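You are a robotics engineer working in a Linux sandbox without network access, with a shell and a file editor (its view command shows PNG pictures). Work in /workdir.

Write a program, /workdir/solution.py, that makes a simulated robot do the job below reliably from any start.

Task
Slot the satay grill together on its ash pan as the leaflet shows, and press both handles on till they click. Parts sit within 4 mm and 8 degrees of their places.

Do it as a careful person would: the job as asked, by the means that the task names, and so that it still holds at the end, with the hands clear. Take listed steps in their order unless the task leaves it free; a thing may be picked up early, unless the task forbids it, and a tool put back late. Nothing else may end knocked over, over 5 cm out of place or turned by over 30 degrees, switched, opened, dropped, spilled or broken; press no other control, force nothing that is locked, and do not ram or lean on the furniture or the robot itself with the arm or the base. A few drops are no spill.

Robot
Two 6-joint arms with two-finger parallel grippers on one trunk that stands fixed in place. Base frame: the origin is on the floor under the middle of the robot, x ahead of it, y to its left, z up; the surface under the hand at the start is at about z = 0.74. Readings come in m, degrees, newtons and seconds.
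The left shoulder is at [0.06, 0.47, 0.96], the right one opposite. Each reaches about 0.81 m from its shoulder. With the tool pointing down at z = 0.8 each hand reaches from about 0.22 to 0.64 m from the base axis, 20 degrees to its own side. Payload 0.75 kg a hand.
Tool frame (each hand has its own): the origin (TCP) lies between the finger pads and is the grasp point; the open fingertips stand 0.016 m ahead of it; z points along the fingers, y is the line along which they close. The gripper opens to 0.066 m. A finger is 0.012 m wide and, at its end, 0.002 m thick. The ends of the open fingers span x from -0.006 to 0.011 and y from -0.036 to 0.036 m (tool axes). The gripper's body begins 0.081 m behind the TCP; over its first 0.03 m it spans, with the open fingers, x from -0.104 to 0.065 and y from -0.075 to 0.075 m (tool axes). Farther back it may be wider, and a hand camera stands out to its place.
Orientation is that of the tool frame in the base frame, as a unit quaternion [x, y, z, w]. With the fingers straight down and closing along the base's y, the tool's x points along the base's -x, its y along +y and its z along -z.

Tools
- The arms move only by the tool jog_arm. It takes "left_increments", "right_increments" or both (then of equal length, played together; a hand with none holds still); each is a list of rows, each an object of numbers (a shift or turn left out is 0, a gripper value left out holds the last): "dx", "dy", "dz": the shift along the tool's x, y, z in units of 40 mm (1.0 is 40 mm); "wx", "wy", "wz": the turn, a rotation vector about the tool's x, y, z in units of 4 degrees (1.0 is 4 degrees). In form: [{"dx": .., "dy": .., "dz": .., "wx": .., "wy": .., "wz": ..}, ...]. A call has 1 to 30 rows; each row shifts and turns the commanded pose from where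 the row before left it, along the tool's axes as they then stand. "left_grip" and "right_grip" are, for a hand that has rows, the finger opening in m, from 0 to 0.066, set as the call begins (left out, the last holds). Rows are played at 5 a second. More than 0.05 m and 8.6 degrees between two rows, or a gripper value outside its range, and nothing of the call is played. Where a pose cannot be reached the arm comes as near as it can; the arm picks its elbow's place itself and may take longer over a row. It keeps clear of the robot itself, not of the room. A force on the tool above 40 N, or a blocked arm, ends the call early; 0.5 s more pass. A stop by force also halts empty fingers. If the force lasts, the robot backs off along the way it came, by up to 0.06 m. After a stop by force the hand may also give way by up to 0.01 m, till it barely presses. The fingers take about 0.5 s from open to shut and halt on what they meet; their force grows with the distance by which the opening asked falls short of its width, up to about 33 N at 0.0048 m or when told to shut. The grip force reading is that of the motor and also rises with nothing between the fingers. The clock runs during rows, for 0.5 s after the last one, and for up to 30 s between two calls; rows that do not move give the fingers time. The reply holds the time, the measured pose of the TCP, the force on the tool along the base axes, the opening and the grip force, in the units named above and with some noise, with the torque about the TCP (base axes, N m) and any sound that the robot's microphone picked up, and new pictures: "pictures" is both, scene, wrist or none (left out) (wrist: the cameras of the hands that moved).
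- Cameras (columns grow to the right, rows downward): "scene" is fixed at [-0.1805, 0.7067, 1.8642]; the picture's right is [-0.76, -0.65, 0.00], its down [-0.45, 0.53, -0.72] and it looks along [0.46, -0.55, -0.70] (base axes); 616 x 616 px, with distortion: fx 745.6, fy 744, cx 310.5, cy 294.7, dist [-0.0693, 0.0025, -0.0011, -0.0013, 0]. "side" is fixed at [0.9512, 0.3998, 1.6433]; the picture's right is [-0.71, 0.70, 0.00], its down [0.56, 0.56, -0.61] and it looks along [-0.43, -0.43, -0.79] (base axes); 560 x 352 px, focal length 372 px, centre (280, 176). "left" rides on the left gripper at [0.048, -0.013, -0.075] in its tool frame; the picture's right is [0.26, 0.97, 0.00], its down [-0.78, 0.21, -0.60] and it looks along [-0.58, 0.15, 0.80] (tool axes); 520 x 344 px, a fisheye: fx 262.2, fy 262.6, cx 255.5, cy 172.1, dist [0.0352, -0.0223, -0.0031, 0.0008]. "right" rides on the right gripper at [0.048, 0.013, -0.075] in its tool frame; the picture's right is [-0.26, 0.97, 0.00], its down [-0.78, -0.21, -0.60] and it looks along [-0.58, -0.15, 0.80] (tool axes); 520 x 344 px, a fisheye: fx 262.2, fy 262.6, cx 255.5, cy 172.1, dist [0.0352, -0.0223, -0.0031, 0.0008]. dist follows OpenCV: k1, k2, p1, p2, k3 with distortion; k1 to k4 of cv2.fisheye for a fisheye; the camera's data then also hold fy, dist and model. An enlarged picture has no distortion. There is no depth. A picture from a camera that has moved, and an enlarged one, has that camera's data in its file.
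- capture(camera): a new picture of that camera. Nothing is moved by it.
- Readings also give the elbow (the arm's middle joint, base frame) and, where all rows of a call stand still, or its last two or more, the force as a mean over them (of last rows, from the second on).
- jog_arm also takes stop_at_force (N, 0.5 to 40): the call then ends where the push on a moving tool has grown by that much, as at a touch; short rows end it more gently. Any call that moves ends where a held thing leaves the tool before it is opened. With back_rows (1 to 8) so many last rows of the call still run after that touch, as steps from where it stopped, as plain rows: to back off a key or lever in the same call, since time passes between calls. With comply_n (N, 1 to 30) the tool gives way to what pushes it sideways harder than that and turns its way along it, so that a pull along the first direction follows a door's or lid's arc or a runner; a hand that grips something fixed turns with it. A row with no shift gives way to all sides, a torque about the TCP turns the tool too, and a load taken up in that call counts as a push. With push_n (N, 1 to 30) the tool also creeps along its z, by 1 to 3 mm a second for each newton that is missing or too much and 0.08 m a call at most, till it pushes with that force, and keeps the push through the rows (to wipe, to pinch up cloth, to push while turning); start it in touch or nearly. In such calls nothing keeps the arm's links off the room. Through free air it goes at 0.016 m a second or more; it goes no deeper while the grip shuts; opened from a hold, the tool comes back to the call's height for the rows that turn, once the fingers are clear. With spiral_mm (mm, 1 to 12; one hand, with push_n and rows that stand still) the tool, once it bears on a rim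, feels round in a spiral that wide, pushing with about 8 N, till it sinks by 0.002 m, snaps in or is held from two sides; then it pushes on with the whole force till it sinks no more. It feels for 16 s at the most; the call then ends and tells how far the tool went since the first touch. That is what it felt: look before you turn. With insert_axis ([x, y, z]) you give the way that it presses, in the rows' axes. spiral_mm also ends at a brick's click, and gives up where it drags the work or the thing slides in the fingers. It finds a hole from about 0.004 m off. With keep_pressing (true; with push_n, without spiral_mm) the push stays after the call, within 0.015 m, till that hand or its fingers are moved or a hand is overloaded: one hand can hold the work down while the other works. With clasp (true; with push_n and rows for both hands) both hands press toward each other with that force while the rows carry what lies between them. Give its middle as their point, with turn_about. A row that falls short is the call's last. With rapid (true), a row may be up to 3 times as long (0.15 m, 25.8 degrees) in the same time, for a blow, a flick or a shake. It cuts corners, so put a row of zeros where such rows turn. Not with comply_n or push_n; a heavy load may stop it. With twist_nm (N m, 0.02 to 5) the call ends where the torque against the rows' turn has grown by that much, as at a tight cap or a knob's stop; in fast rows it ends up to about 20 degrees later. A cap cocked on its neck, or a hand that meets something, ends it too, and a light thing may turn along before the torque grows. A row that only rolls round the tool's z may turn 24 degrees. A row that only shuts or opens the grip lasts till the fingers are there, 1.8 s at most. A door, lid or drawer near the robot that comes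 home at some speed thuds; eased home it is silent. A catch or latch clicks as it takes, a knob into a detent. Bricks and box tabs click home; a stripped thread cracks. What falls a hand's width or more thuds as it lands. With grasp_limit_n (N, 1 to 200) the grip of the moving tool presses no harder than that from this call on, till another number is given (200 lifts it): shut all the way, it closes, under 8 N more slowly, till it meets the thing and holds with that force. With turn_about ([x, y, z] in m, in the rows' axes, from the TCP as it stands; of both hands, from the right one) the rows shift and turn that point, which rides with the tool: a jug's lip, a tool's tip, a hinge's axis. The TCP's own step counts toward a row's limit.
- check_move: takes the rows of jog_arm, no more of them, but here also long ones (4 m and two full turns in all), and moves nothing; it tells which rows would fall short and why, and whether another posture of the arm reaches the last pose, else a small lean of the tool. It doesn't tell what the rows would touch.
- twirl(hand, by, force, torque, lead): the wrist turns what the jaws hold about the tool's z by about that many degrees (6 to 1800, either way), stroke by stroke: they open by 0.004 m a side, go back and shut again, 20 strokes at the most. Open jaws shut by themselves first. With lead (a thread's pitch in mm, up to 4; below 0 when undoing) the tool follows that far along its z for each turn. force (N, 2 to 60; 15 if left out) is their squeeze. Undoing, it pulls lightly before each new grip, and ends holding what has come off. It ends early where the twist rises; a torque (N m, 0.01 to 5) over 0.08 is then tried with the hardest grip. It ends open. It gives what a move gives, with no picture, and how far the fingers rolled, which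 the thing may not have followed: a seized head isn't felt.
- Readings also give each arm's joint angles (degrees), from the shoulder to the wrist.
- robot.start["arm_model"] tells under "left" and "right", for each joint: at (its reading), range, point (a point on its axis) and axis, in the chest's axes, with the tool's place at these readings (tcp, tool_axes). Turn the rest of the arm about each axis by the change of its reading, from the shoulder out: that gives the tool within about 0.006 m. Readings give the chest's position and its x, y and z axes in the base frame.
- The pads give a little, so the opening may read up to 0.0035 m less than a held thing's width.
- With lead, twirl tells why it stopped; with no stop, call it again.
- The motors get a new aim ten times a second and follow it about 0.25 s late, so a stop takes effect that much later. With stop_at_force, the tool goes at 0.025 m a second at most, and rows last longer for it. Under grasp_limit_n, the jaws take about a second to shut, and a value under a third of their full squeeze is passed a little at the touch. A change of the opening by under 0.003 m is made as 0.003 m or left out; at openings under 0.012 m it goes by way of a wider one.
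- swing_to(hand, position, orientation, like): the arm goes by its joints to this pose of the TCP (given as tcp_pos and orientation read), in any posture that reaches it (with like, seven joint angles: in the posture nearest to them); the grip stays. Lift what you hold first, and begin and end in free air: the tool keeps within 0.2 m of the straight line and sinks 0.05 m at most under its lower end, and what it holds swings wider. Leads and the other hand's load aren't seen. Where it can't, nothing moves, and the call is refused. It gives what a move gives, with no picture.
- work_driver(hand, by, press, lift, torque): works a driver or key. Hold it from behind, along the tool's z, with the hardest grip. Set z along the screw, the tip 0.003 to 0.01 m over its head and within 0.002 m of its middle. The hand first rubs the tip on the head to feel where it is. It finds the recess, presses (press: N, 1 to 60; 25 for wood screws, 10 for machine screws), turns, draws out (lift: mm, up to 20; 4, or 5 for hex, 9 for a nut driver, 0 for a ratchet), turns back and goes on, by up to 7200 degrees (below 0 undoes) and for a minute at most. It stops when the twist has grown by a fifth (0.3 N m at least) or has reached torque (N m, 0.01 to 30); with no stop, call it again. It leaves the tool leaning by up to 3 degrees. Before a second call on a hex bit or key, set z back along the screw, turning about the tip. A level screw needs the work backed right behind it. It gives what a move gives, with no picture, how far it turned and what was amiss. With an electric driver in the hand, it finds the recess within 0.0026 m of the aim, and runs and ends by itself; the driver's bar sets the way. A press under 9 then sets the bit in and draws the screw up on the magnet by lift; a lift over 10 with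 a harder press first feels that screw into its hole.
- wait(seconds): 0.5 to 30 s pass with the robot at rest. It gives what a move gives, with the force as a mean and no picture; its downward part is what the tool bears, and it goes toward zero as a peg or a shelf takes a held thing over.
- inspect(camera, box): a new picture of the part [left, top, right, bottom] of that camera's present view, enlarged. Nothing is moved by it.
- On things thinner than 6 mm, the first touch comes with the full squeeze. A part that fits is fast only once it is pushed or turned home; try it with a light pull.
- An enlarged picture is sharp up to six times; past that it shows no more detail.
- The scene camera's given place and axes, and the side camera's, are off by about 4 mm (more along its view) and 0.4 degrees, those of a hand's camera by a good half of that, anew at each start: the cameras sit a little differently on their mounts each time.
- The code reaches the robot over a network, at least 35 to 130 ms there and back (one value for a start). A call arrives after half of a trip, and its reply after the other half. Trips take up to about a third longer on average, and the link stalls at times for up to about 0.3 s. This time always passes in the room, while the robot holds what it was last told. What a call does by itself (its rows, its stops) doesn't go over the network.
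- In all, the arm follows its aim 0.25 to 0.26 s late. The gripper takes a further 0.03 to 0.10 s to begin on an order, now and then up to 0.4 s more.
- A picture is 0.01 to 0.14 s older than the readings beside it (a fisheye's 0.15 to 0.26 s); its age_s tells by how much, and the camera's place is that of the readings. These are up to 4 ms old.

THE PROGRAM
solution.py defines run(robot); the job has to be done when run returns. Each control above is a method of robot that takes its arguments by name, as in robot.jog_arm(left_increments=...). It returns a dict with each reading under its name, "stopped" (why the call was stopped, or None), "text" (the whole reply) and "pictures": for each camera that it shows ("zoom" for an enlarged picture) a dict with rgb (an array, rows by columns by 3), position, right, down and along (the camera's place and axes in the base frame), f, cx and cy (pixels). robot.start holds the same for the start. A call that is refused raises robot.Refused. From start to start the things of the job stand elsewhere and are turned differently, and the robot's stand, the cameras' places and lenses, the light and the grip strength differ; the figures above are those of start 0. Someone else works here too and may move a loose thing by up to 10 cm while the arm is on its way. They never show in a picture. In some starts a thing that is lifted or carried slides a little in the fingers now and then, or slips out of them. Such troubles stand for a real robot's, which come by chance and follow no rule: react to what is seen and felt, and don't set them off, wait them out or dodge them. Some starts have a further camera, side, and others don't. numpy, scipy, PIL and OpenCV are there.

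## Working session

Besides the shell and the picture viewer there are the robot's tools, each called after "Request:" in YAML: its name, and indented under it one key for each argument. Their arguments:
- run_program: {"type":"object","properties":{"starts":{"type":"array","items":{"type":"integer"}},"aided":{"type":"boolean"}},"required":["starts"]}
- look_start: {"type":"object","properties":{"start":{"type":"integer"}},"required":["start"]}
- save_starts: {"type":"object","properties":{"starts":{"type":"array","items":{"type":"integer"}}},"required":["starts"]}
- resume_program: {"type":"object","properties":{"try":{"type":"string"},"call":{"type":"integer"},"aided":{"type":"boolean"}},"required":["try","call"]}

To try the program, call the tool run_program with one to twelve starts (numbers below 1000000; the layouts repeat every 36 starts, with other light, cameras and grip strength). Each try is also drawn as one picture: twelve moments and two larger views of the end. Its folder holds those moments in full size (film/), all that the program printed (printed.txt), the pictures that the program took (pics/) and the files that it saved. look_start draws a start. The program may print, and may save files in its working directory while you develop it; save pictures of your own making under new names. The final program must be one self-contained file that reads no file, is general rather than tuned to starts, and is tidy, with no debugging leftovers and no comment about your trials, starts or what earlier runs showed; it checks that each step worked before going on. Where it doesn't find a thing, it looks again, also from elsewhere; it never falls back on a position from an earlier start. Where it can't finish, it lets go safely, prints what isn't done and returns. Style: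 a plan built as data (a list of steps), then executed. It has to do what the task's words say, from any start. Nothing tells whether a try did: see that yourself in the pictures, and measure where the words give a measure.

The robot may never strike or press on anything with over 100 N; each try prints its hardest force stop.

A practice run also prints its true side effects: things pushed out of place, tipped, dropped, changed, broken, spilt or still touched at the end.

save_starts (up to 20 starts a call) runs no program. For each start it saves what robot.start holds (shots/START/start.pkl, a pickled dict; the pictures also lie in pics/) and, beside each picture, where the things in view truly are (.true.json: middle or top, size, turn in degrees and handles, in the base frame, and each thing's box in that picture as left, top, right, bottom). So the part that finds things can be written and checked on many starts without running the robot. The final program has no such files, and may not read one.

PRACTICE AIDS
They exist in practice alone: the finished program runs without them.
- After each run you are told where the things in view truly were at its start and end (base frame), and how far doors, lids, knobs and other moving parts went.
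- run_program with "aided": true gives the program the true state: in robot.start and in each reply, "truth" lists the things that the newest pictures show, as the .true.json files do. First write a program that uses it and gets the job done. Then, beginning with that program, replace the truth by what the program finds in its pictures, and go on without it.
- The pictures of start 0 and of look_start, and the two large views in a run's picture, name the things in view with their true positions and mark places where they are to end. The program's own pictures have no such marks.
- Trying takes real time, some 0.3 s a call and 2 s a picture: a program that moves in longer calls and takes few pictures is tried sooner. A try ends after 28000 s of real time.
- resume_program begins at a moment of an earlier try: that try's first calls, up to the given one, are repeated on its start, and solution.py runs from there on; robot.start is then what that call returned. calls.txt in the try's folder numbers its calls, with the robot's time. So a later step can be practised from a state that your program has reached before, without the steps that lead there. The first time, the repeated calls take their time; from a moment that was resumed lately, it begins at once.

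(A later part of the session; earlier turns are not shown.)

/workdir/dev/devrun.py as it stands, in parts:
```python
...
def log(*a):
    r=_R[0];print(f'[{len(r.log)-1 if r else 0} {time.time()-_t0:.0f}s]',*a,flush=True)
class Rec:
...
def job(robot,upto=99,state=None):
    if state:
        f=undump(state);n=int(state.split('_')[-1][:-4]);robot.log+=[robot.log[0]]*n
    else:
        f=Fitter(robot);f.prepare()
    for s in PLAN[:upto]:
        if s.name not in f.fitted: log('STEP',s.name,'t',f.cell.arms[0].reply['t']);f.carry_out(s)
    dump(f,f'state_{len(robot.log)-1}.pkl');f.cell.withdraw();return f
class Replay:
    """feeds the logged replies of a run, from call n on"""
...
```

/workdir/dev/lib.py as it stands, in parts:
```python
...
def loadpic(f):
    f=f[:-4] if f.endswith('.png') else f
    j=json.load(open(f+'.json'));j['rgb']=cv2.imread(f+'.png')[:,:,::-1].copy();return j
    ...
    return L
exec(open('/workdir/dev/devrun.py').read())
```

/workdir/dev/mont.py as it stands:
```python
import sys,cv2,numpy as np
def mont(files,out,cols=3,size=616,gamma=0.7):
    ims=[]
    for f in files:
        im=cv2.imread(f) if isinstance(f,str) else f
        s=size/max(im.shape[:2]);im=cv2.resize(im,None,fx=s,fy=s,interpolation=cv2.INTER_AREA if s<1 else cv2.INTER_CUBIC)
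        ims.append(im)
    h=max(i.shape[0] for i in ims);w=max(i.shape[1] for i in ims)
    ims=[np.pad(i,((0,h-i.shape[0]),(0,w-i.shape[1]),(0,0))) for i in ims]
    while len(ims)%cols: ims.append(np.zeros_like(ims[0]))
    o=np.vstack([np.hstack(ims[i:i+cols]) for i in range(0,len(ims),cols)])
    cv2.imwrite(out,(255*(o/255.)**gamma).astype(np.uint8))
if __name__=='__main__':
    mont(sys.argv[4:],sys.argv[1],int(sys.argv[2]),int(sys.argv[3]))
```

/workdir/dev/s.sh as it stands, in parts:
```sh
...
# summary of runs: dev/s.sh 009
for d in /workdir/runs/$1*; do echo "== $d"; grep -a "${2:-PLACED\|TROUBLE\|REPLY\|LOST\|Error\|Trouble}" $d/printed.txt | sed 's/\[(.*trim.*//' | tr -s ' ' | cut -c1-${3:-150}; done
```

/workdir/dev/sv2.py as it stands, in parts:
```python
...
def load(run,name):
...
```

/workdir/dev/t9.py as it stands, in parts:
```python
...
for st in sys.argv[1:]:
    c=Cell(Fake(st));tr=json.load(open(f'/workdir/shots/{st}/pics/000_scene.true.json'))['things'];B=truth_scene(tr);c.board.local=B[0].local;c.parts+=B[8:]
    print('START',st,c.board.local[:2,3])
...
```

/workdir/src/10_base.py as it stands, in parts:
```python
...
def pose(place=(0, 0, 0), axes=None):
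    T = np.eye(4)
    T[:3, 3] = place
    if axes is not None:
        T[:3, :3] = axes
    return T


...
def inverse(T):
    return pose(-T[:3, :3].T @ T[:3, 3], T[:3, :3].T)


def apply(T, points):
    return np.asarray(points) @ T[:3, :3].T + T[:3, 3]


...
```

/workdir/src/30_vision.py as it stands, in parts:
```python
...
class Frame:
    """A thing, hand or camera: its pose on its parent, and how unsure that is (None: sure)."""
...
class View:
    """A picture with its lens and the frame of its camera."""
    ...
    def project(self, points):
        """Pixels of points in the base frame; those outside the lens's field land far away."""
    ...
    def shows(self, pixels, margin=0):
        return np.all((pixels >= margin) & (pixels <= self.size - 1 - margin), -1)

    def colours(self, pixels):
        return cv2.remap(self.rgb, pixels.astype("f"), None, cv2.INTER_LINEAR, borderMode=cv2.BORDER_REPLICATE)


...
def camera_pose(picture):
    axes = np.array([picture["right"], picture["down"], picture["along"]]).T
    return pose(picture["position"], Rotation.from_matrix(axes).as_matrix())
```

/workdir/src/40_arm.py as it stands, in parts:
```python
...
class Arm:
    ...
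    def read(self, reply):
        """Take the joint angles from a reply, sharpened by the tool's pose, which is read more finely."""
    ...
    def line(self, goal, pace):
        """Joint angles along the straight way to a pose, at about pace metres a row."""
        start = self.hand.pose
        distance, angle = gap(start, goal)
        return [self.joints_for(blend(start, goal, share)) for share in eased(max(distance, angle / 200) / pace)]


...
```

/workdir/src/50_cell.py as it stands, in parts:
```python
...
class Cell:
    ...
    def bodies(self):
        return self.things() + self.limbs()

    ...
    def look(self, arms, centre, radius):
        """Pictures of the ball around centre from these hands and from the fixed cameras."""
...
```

```bash
cd /workdir; for r in 5 7 0 3; do grep -a REPLY runs/009_start$r/printed.txt | sed 's/the force on the tool passed its limit.*one/FORCE/' | cut -c1-330 | head -$((r==3?6:r==0?3:2)); done; grep -av '^$' runs/009_start7/printed.txt | sed -n '/STEP divid/,$p' | grep -av 'glide\|aim\|REPLY' | sed 's/\[(.*trim.*//' | tr -s ' ' | cut -c1-130 | head -16; grep -a 'hunt\|grasp\|travel' runs/009_start0/printed.txt | awk '{n=substr($1,2)+0} n>=120&&n<165' | grep -av 'travel.*xx' | tr -s ' ' | cut -c1-110 | grep -a 'hunt\|^.12[0-9]'
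```

```text
[58 119s] REPLY ['the right forearm leant on something, up to 23 N', 'stopped in row 13 (right hand): the arm was blocked; the commanded pose is now the measured one'] [0.9, 0.7, -2.7]
[59 121s] REPLY ['the right forearm leant on something, up to 34 N', 'hardest press of base, trunk or arm so far: 31 N', 'stopped in row 4 (right hand): the arm was blocked (forearm on something outside); the commanded pose is now the measured one'] [-0.6, 0.5, 0.0]
[192 473s] REPLY ['stopped in row 6 (left hand): the held thing left the tool; the commanded pose is now the measured one'] [0.0, -2.0, 1.2]
[126 362s] REPLY ['stopped in row 7 (left hand): the held thing left the tool; the commanded pose is now the measured one'] [-5.8, 2.2, -1.1]
[398 1137s] REPLY ['stopped in row 4 (right hand): FORCE'] [9.6, 5.2, 4.7]
[399 1141s] REPLY ['stopped in row 5 (right hand): FORCE'] [9.2, 6.4, 2.9]
[267 657s] REPLY ['stopped in row 3 (left hand): FORCE'] [-9.2, 1.8, -0.2]
[268 661s] REPLY ['stopped in row 4 (left hand): FORCE'] [-10.7, -1.0, -0.3]
[269 664s] REPLY ['stopped in row 5 (left hand): FORCE'] [-3.6, -2.2, -1.0]
[270 668s] REPLY ['stopped in row 3 (left hand): FORCE'] [-10.1, -0.9, 0.1]
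[271 670s] REPLY ['stopped in row 4 (left hand): FORCE'] [-8.3, -1.1, -0.1]
[272 675s] REPLY ['stopped in row 4 (left hand): FORCE'] [-11.2, -0.5, 0.2]
[182 453s] STEP dividing plate t 265.2
[182 453s] way hand_to_hand 3.9 l#0 c0.5 lean30 at(-31,52) w3/31 s333 n3 | r#71 c0.1 lean40 at(31,52) w3/25 s469 n1 | r#1 c0.8 lea
[183 457s] travel left 15 err [ 0.02 -0.19 -0.07 -0. 0.29 0.1 ] 
[187 460s] see dividing plate 83 0.87 [-0.08 0.01 0.03 0.04 -0.01 0.02] 
[191 468s] grasp left dividing plate 2.8 [-0.75 -0.36 0.1 0.03 -0.09 0.24]
[192 473s] TROUBLE the dividing plate slipped out of the left hand
[194 476s] LOST dividing plate
[195 477s] travel left 1 err [-0.05 -0.06 -0. 0.1 -0.06 -0.21] 
[199 481s] travel left 6 err [ 0.12 -0.51 -0.05 0.28 -0.01 -0.47] 
[202 485s] travel left 7 err [-0.03 0.13 -0.11 -0.74 0.32 1.1 ] 
[205 490s] travel left 18 err [ 0.11 -0.19 0.09 -0.27 -0.02 0.21] 
[206 493s] travel right 11 err [-0.31 0.18 0.01 0.31 -0.19 -0.05] 
[213 505s] travel right 13 err [-0.04 0.47 -0.3 -0.02 -0.02 0.46] 
[216 510s] travel right 10 err [ 0.15 0.15 -0.26 0.16 0.18 0.36] 
[219 514s] travel right 11 err [-0.27 0.21 0.01 -0.05 0.01 -0.38] 
[222 518s] travel right 9 err [ 0.05 0.3 -0.68 0.04 0.3 0.11] 
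[125 358s] grasp left end plate 2.7 [-0.22 0.23 -0.71 -0.25 -0.19 0.04]
[129 369s] travel left 5 err [-0.08 -1.01 -0.17 0.03 0.02 0.09] 
[146 393s] hunt end plate 0.27 [460, 79] 261 0.84 [434.43 311.26 801.99]
```

View /workdir/runs/009_start0/o0391_grate.jpg

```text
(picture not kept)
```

```bash
cd /workdir
ls runs/009_start5/film; grep -av '^$' runs/009_start5/printed.txt | tail -42 | head -14 | tr -s ' ' | cut -c1-150; python3 - <<'EOF'
import pickle
L=pickle.load(open('/workdir/runs/009_start5/log.pkl','rb'))
for n in(56,57,58,59,61):
    d=L[n][2];print(n,L[n][0],d['right_tcp_pos'],d['right_elbow'],d['right_joint angles'])
EOF
python3 dev/mont.py v/a.jpg 2 800 $(ls runs/009_start5/film/* | tail -2)
```

```text
00_0s.png
01_5s.png
02_11s.png
03_16s.png
04_22s.png
05_29s.png
06_43s.png
07_50s.png
08_57s.png
09_62s.png
10_83s.png
11_87s.png
[45 82s] aim right 3.0970860674102365 31 [ 0.03 -0.02 0.21]
[46 84s] travel right 6 err [ 0.18 0.42 -0.07 0.16 -0.14 0.06] 
[49 89s] travel right 11 err [ 0.01 -0.1 0.1 0.28 -0.21 0.07] 
[57 102s] hunt grate 0.92 [428, 206] 208 0.94 [ 573.96 -392.47 773.51]
[57 104s] hunt grate 0.74 [90, 34] 45 0.89 [ 601.12 -249.13 773.51]
[57 111s] hunt handle 0.91 [197, 241] 114 0.97 [ 498.68 -496.53 751.04]
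[57 111s] slot -0.9999982617412179 [ nan nan nan 0.06 nan 0.05 nan 0.04 0.05 0.06 0.06 0.08]
[57 111s] aim right 2.3631216333824048 1 [-0.03 -0.15 0.15]
[58 119s] REPLY ['the right forearm leant on something, up to 23 N', 'stopped in row 13 (right hand): the arm was blocked; the commanded pose is now t
[58 119s] travel right 17 err [ 19.38 -20.86 6.61 -19.98 -4.71 6.39] stopped in row 13 (right hand): the arm was blocked; the commanded pose is now th
[59 121s] REPLY ['the right forearm leant on something, up to 34 N', 'hardest press of base, trunk or arm so far: 31 N', 'stopped in row 4 (right hand
[59 121s] travel right 7 err [ 19.49 -20.32 5.88 -17.02 -3.92 5.69] stopped in row 4 (right hand): the arm was blocked (forearm on something outside);
[60 122s] REPLY ['the right forearm leant on something, up to 30 N', 'hardest press of base, trunk or arm so far: 31 N', 'stopped in row 3 (right hand
[60 122s] travel right 7 err [ 19.56 -19.44 5.1 -15.04 -3.41 4.92] stopped in row 3 (right hand): the arm was blocked (forearm on something outside); Traceback (most recent call last):
  File "<stdin>", line 4, in <module>
KeyError: 'right_tcp_pos'
```

View /workdir/v/a.jpg

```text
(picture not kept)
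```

```bash
cd /workdir; cat > dev/t10.py <<'EOF'
import sys;sys.path.insert(0,'/workdir/dev')
from lib import *
L=pickle.load(open('/workdir/runs/009_start5/log.pkl','rb'))
class F: start=L[0][2]
a=Arm(F,'right')
for n in(58,59,61):
    a.read(L[n][2]);print(a.joints,a.hand.pose[:3,3],apply(a.hand.pose,-.2*Z),[apply(b.pose,b.shape.skin)[:,1].min().round(3) for b in a.gripper+a.links])
ims=[]
for st in range(18):
    p=loadpic(f'/workdir/shots/{st}/pics/000_scene');v=View(p,Frame(camera_pose(p)))
    b=[t for t in json.load(open(f'/workdir/shots/{st}/pics/000_scene.true.json'))['things'] if 'board' in t['name']][0]['centre']
    g=np.stack(np.meshgrid(b[0]+np.arange(-.3,.7,.0033),b[1]+np.arange(-1.0,-.2,.0033),.74),-1)[:,:,0]
    px=v.project(g);im=(v.colours(px)*v.shows(px)[...,None])[:,:,::-1].astype(np.uint8).copy()
    for y in(-.6,-.7,-.8): cv2.line(im,(0,int((y+1)/.0033)),(60,int((y+1)/.0033)),(0,0,255))
    cv2.putText(im,str(st),(5,20),0,.7,(0,255,0),2);ims.append(im)
mont(ims,'v/a.jpg',6,304,1)
EOF
python3 dev/t10.py
```

```text
[-20.33  32.06  86.72  41.48  94.17  30.91] [ 0.47 -0.48  0.91] [ 0.5  -0.63  1.04] [-0.68, -0.547, -0.51, -0.578, -0.54, -0.586, -0.684]
[-20.22  32.6   85.99  44.44  94.96  30.21] [ 0.48 -0.47  0.92] [ 0.51 -0.63  1.04] [-0.679, -0.54, -0.505, -0.572, -0.536, -0.587, -0.684]
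[-20.04  34.29  84.48  48.38  95.71  28.69] [ 0.49 -0.47  0.92] [ 0.51 -0.64  1.03] [-0.678, -0.532, -0.499, -0.565, -0.532, -0.588, -0.684]
```

View /workdir/v/a.jpg

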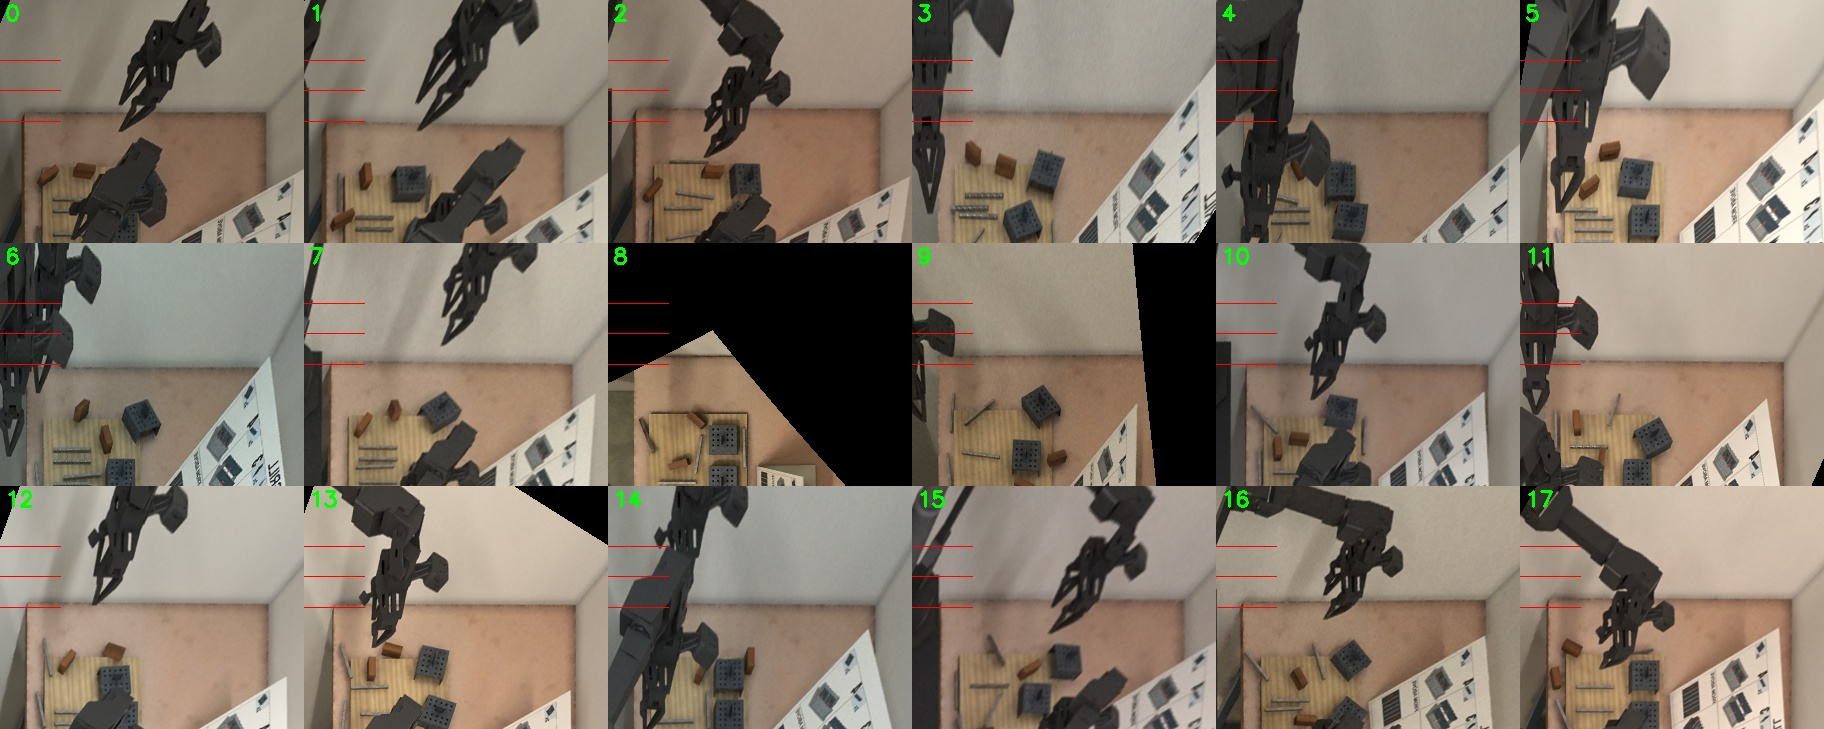

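```bash
cd /workdir; cat > dev/l.sh <<'EOF'
#!/bin/bash
# dev/l.sh run from to [exclude] : log lines between call numbers
grep -a '^\[' /workdir/runs/$1/printed.txt | awk -v a=$2 -v b=$3 '{n=substr($1,2)+0} n>=a&&n<=b' | grep -av "${4:-zzz}" | sed 's/\[(.*trim.*//; s/stopped in row \([0-9]*\).*\] \[/STOP \1 [/; s/stopped in row.*/STOP/; s/ [0-9]*s\]/]/' | tr -s ' ' | cut -c1-${5:-150}
EOF
chmod +x dev/l.sh; dev/l.sh 009_start3 230 318 'glide\|aim\|REPLY' | head -64
```

```text
[230] grasp right side plate 2.5999999999999996 [ 0.8 -0.72 -0.59 0.02 0.03 0.25]
[232] way directly 26.7 r#8 c26.7 lean51 at(-27,55) w3/31 s593 n1
[234] travel right 11 err [-0.05 0.78 -2.24 -0.76 0.81 0.95] 
[237] travel left 30 err [-0.04 0.16 -0.19 -0.11 0.07 0.07] 
[242] see side plate 139 0.93 [-0.13 0.36 0.75 0.28 0.16 0.05] 
[244] down 25 [ 0.22 -3.85 23.99 0.53 0.16 0.11] [-2.4, -0.6, 1.2]
[245] down 12 [-0.36 0.45 7.69 0.98 0.38 0.1 ] [-22.5, -11.8, 0.6]
[246] down -2 [ 1.75 -0.12 -0.08 0.45 -0.14 -0.09] [-24.0, -11.8, 2.5]
[254] see side plate 141 0.83 [ 0.16 0.24 -0.11 -0.03 0.05 -0.05] 
[254] PLACED far side plate 0.9 mm 0.3 deg [46.59 0.76 21.89]
[254] STEP near side plate t 369.4
[254] way hand_to_hand 9.8 l#0 c6.0 lean41 at(27,56) w3/31 s565 n8 | r#207 c0.6 lean40 at(-18,57) w3/25 s534 n1 | r#0 c0.8 lean40 at(-18,57) w3/31 s55
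[256] travel left 37 err [ 0.01 -0.41 -0.09 0.33 -0.33 -0.5 ] 
[260] see side plate 86 0.96 [ 0.23 0.04 0.06 -0.07 -0.15 0.03] 
[265] grasp left side plate 4.3 [ 0.25 -3.27 0.07 0.76 0.07 1.08]
[266] way hand_to_hand 3.9 r#0 c0.6 lean40 at(-18,57) w3/25 s534 n1 | r#0 c0.8 lean40 at(-18,57) w3/31 s555 n5
[267] travel left 20 err [-31.03 26.93 -11.14 4.74 -5.37 -30.64] STOP
[268] travel left 20 err [-31.02 26.81 -10.92 4.79 -5.56 -30.48] STOP
[269] travel left 20 err [-31.02 26.79 -10.94 4.64 -5.42 -30.2 ] STOP
[270] travel left 26 err [-30.94 26.66 -10.8 4.39 -5.63 -29.5 ] STOP
[270] TROUBLE the left arm is held up
[271] way hand_to_hand 3.9 r#0 c0.6 lean40 at(-18,57) w3/25 s534 n1 | r#0 c0.8 lean40 at(-18,57) w3/31 s555 n5
[272] travel left 20 err [-30.99 26.31 -10.53 4.23 -5.06 -29.51] STOP
[273] travel left 20 err [-30.96 26.27 -10.46 4.2 -5.16 -29.51] STOP
[274] travel left 20 err [-30.95 26.22 -10.42 4.08 -5.18 -29.46] STOP
[275] travel left 20 err [-30.94 26.2 -10.46 3.96 -5.01 -29.41] STOP
[275] TROUBLE the left arm is held up
[276] way hand_to_hand 3.9 r#0 c0.6 lean40 at(-18,57) w3/25 s534 n1 | r#0 c0.8 lean40 at(-18,57) w3/31 s555 n5
[277] travel left 20 err [-30.71 26.06 -11.71 1.86 -2.59 -27.3 ] STOP
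[278] travel left 20 err [-30.68 25.84 -11.31 1.83 -2.92 -27.54] STOP
[279] travel left 20 err [-30.63 25.71 -11.13 1.7 -3.11 -27.61] STOP
[280] travel left 20 err [-30.65 25.68 -11.45 1.5 -2.4 -27.27] STOP
[280] TROUBLE the left arm is held up
[281] way hand_to_hand 3.9 r#0 c0.6 lean40 at(-18,57) w3/25 s534 n1 | r#0 c0.8 lean40 at(-18,57) w3/31 s555 n5
[282] travel left 15 err [ 0.33 -1.11 0.09 -1.13 -0.6 0.52] 
[284] travel right 16 err [-0. 0.26 -0.54 -0.24 0.75 0.24] 
[289] see side plate 121 0.92 [ 0.5 -0.05 -0.54 0.36 0.02 0.28] 
[293] grasp right side plate 2.5999999999999996 [-0.09 0.15 1.57 -0.4 0.34 -0.05]
[295] way directly 0.7 r#0 c0.7 lean40 at(-19,58) w3/31 s553 n1
[296] travel right 6 err [ 0.01 -0.4 0.54 -0.12 0. -0.04] 
[298] travel left 13 err [ 0.07 -0.14 0.15 -0.01 0.13 -0.01] 
[303] see side plate 119 0.89 [-0.44 0.45 0.38 0.42 0.02 -0.24] 
[305] down 53 [ 0.72 -1.85 56.21 -0.16 -0.15 -0.17] [1.8, -0.2, 1.6]
[306] down 53 [-0.32 -1.52 53.35 0.2 0.01 0.1 ] [22.0, 13.4, -0.3]
[307] down 40 [ 0.56 -2.43 42.91 0.2 0.09 0.16] [2.4, 0.9, 2.2]
[308] down 40 [ 0.79 -1.18 40.16 0.22 0.06 -0.27] [21.2, 12.6, -1.7]
[309] down 28 [ 1.88 -2.28 35.55 0.01 -0.28 -0.35] [-9.4, -7.2, 3.6]
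[310] down 28 [ 1.93 -3.47 35.65 -0.03 -0.62 -0.19] [9.8, 6.2, -0.7]
[311] down 28 [ 1.93 -3.39 35.8 -0.21 -0.5 -0.25] [11.8, 7.2, -1.1]
[317] see side plate 124 0.82 [-0.69 0.12 -0.16 0.14 0.62 -0.03] 
[318] down 40 [ 0.59 -2.32 42.35 -0.04 -0.1 -0.17] [22.2, 12.6, -1.5]
```

```bash
cd /workdir
cat > dev/r3.py <<'EOF'
import sys;sys.path.insert(0,'/workdir/dev')
import lib
from lib import *
lib.dump=lambda *a:None;lib.log=lambda *a:None
ims=[]
def snap(name,views,bodies,wanted=None):
    T=bodies[0].pose
    for v in views[:2]:
        g=np.stack(np.meshgrid(np.arange(.03,.135,2e-4),np.arange(.21,.37,2e-4),.016,indexing='ij'),-1)[:,:,0]
        im=v.colours(v.project(apply(T,g)))[:,:,::-1].astype(np.uint8).copy();print(apply(inverse(T),v.frame.pose[:3,3]))
        for x in (42,48,50,54,56,62): cv2.line(im,(0,(x-30)*5),(40,(x-30)*5),(0,255,255));cv2.line(im,(500,(x-30)*5),(560,(x-30)*5),(0,255,255))
        ims.append(im)
    raise SystemExit
lib.snap=snap
try: job(Rec(Replay('009_start3',254)),state='/workdir/runs/009_start3/state_254.pkl')
except SystemExit: pass
mont(ims,'v/a.jpg',2,800,.7)
EOF
python3 dev/r3.py
```

```text
[0.07 0.4  0.13]
[-0.18  0.77  0.65]
```

View /workdir/v/a.jpg

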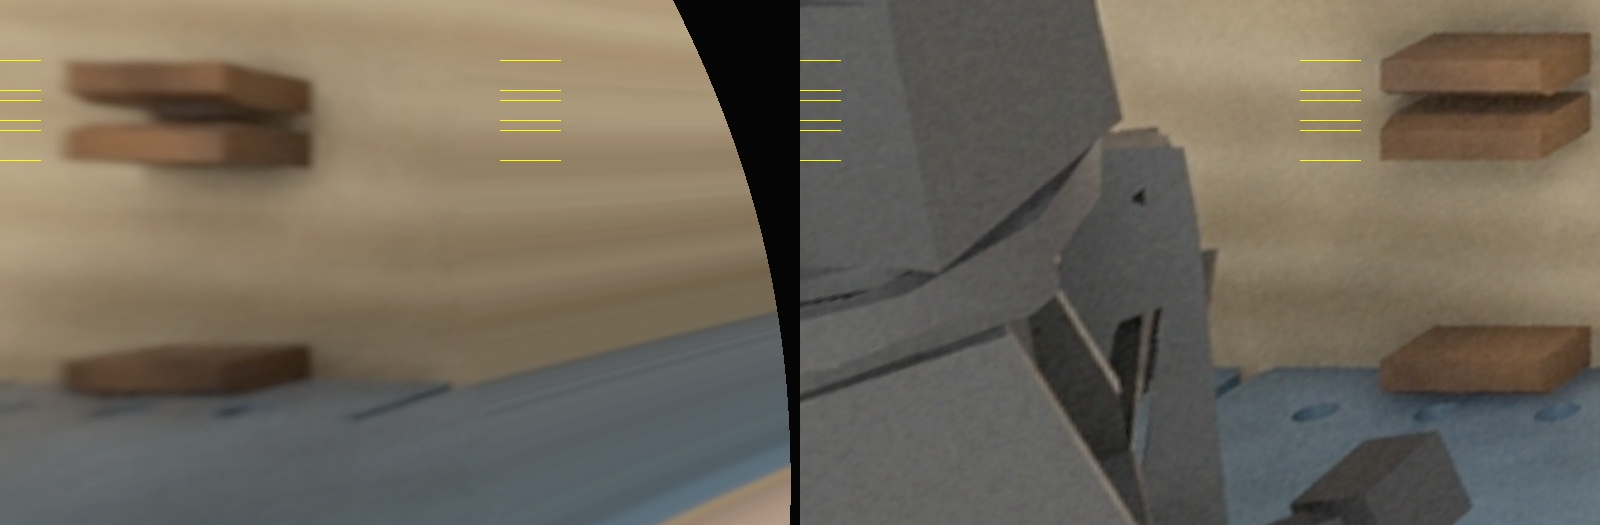

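```bash
cd /workdir; ls; wc -l src/*.py dev/*.py
```

```text
dev
ls_truth.py
pics
rect.py
runs
shots
solution.py
src
start0
v
    95 src/10_base.py
   185 src/20_shapes.py
   250 src/30_vision.py
   157 src/35_finding.py
   263 src/40_arm.py
   252 src/50_cell.py
   216 src/60_grips.py
   104 src/70_plan.py
    84 src/75_stock.py
   272 src/80_job.py
    37 dev/base.py
    77 dev/devrun.py
    72 dev/dims.py
    20 dev/e1.py
    33 dev/e2.py
    49 dev/e3.py
    28 dev/e4.py
    17 dev/e5.py
     4 dev/ed.py
    35 dev/fric.py
    13 dev/fric2.py
    27 dev/kin.py
    36 dev/lib.py
    14 dev/mont.py
    14 dev/r1.py
    30 dev/r2.py
    17 dev/r3.py
    18 dev/rect2.py
     9 dev/sheet.py
    16 dev/sv1.py
    32 dev/sv2.py
    31 dev/sv3.py
    12 dev/sv4.py
    31 dev/sv5.py
    15 dev/t1.py
    16 dev/t10.py
    15 dev/t2.py
    19 dev/t3.py
    46 dev/t4.py
     7 dev/t5.py
    16 dev/t6.py
    11 dev/t7.py
     6 dev/t8.py
    14 dev/t9.py
  2715 total
```

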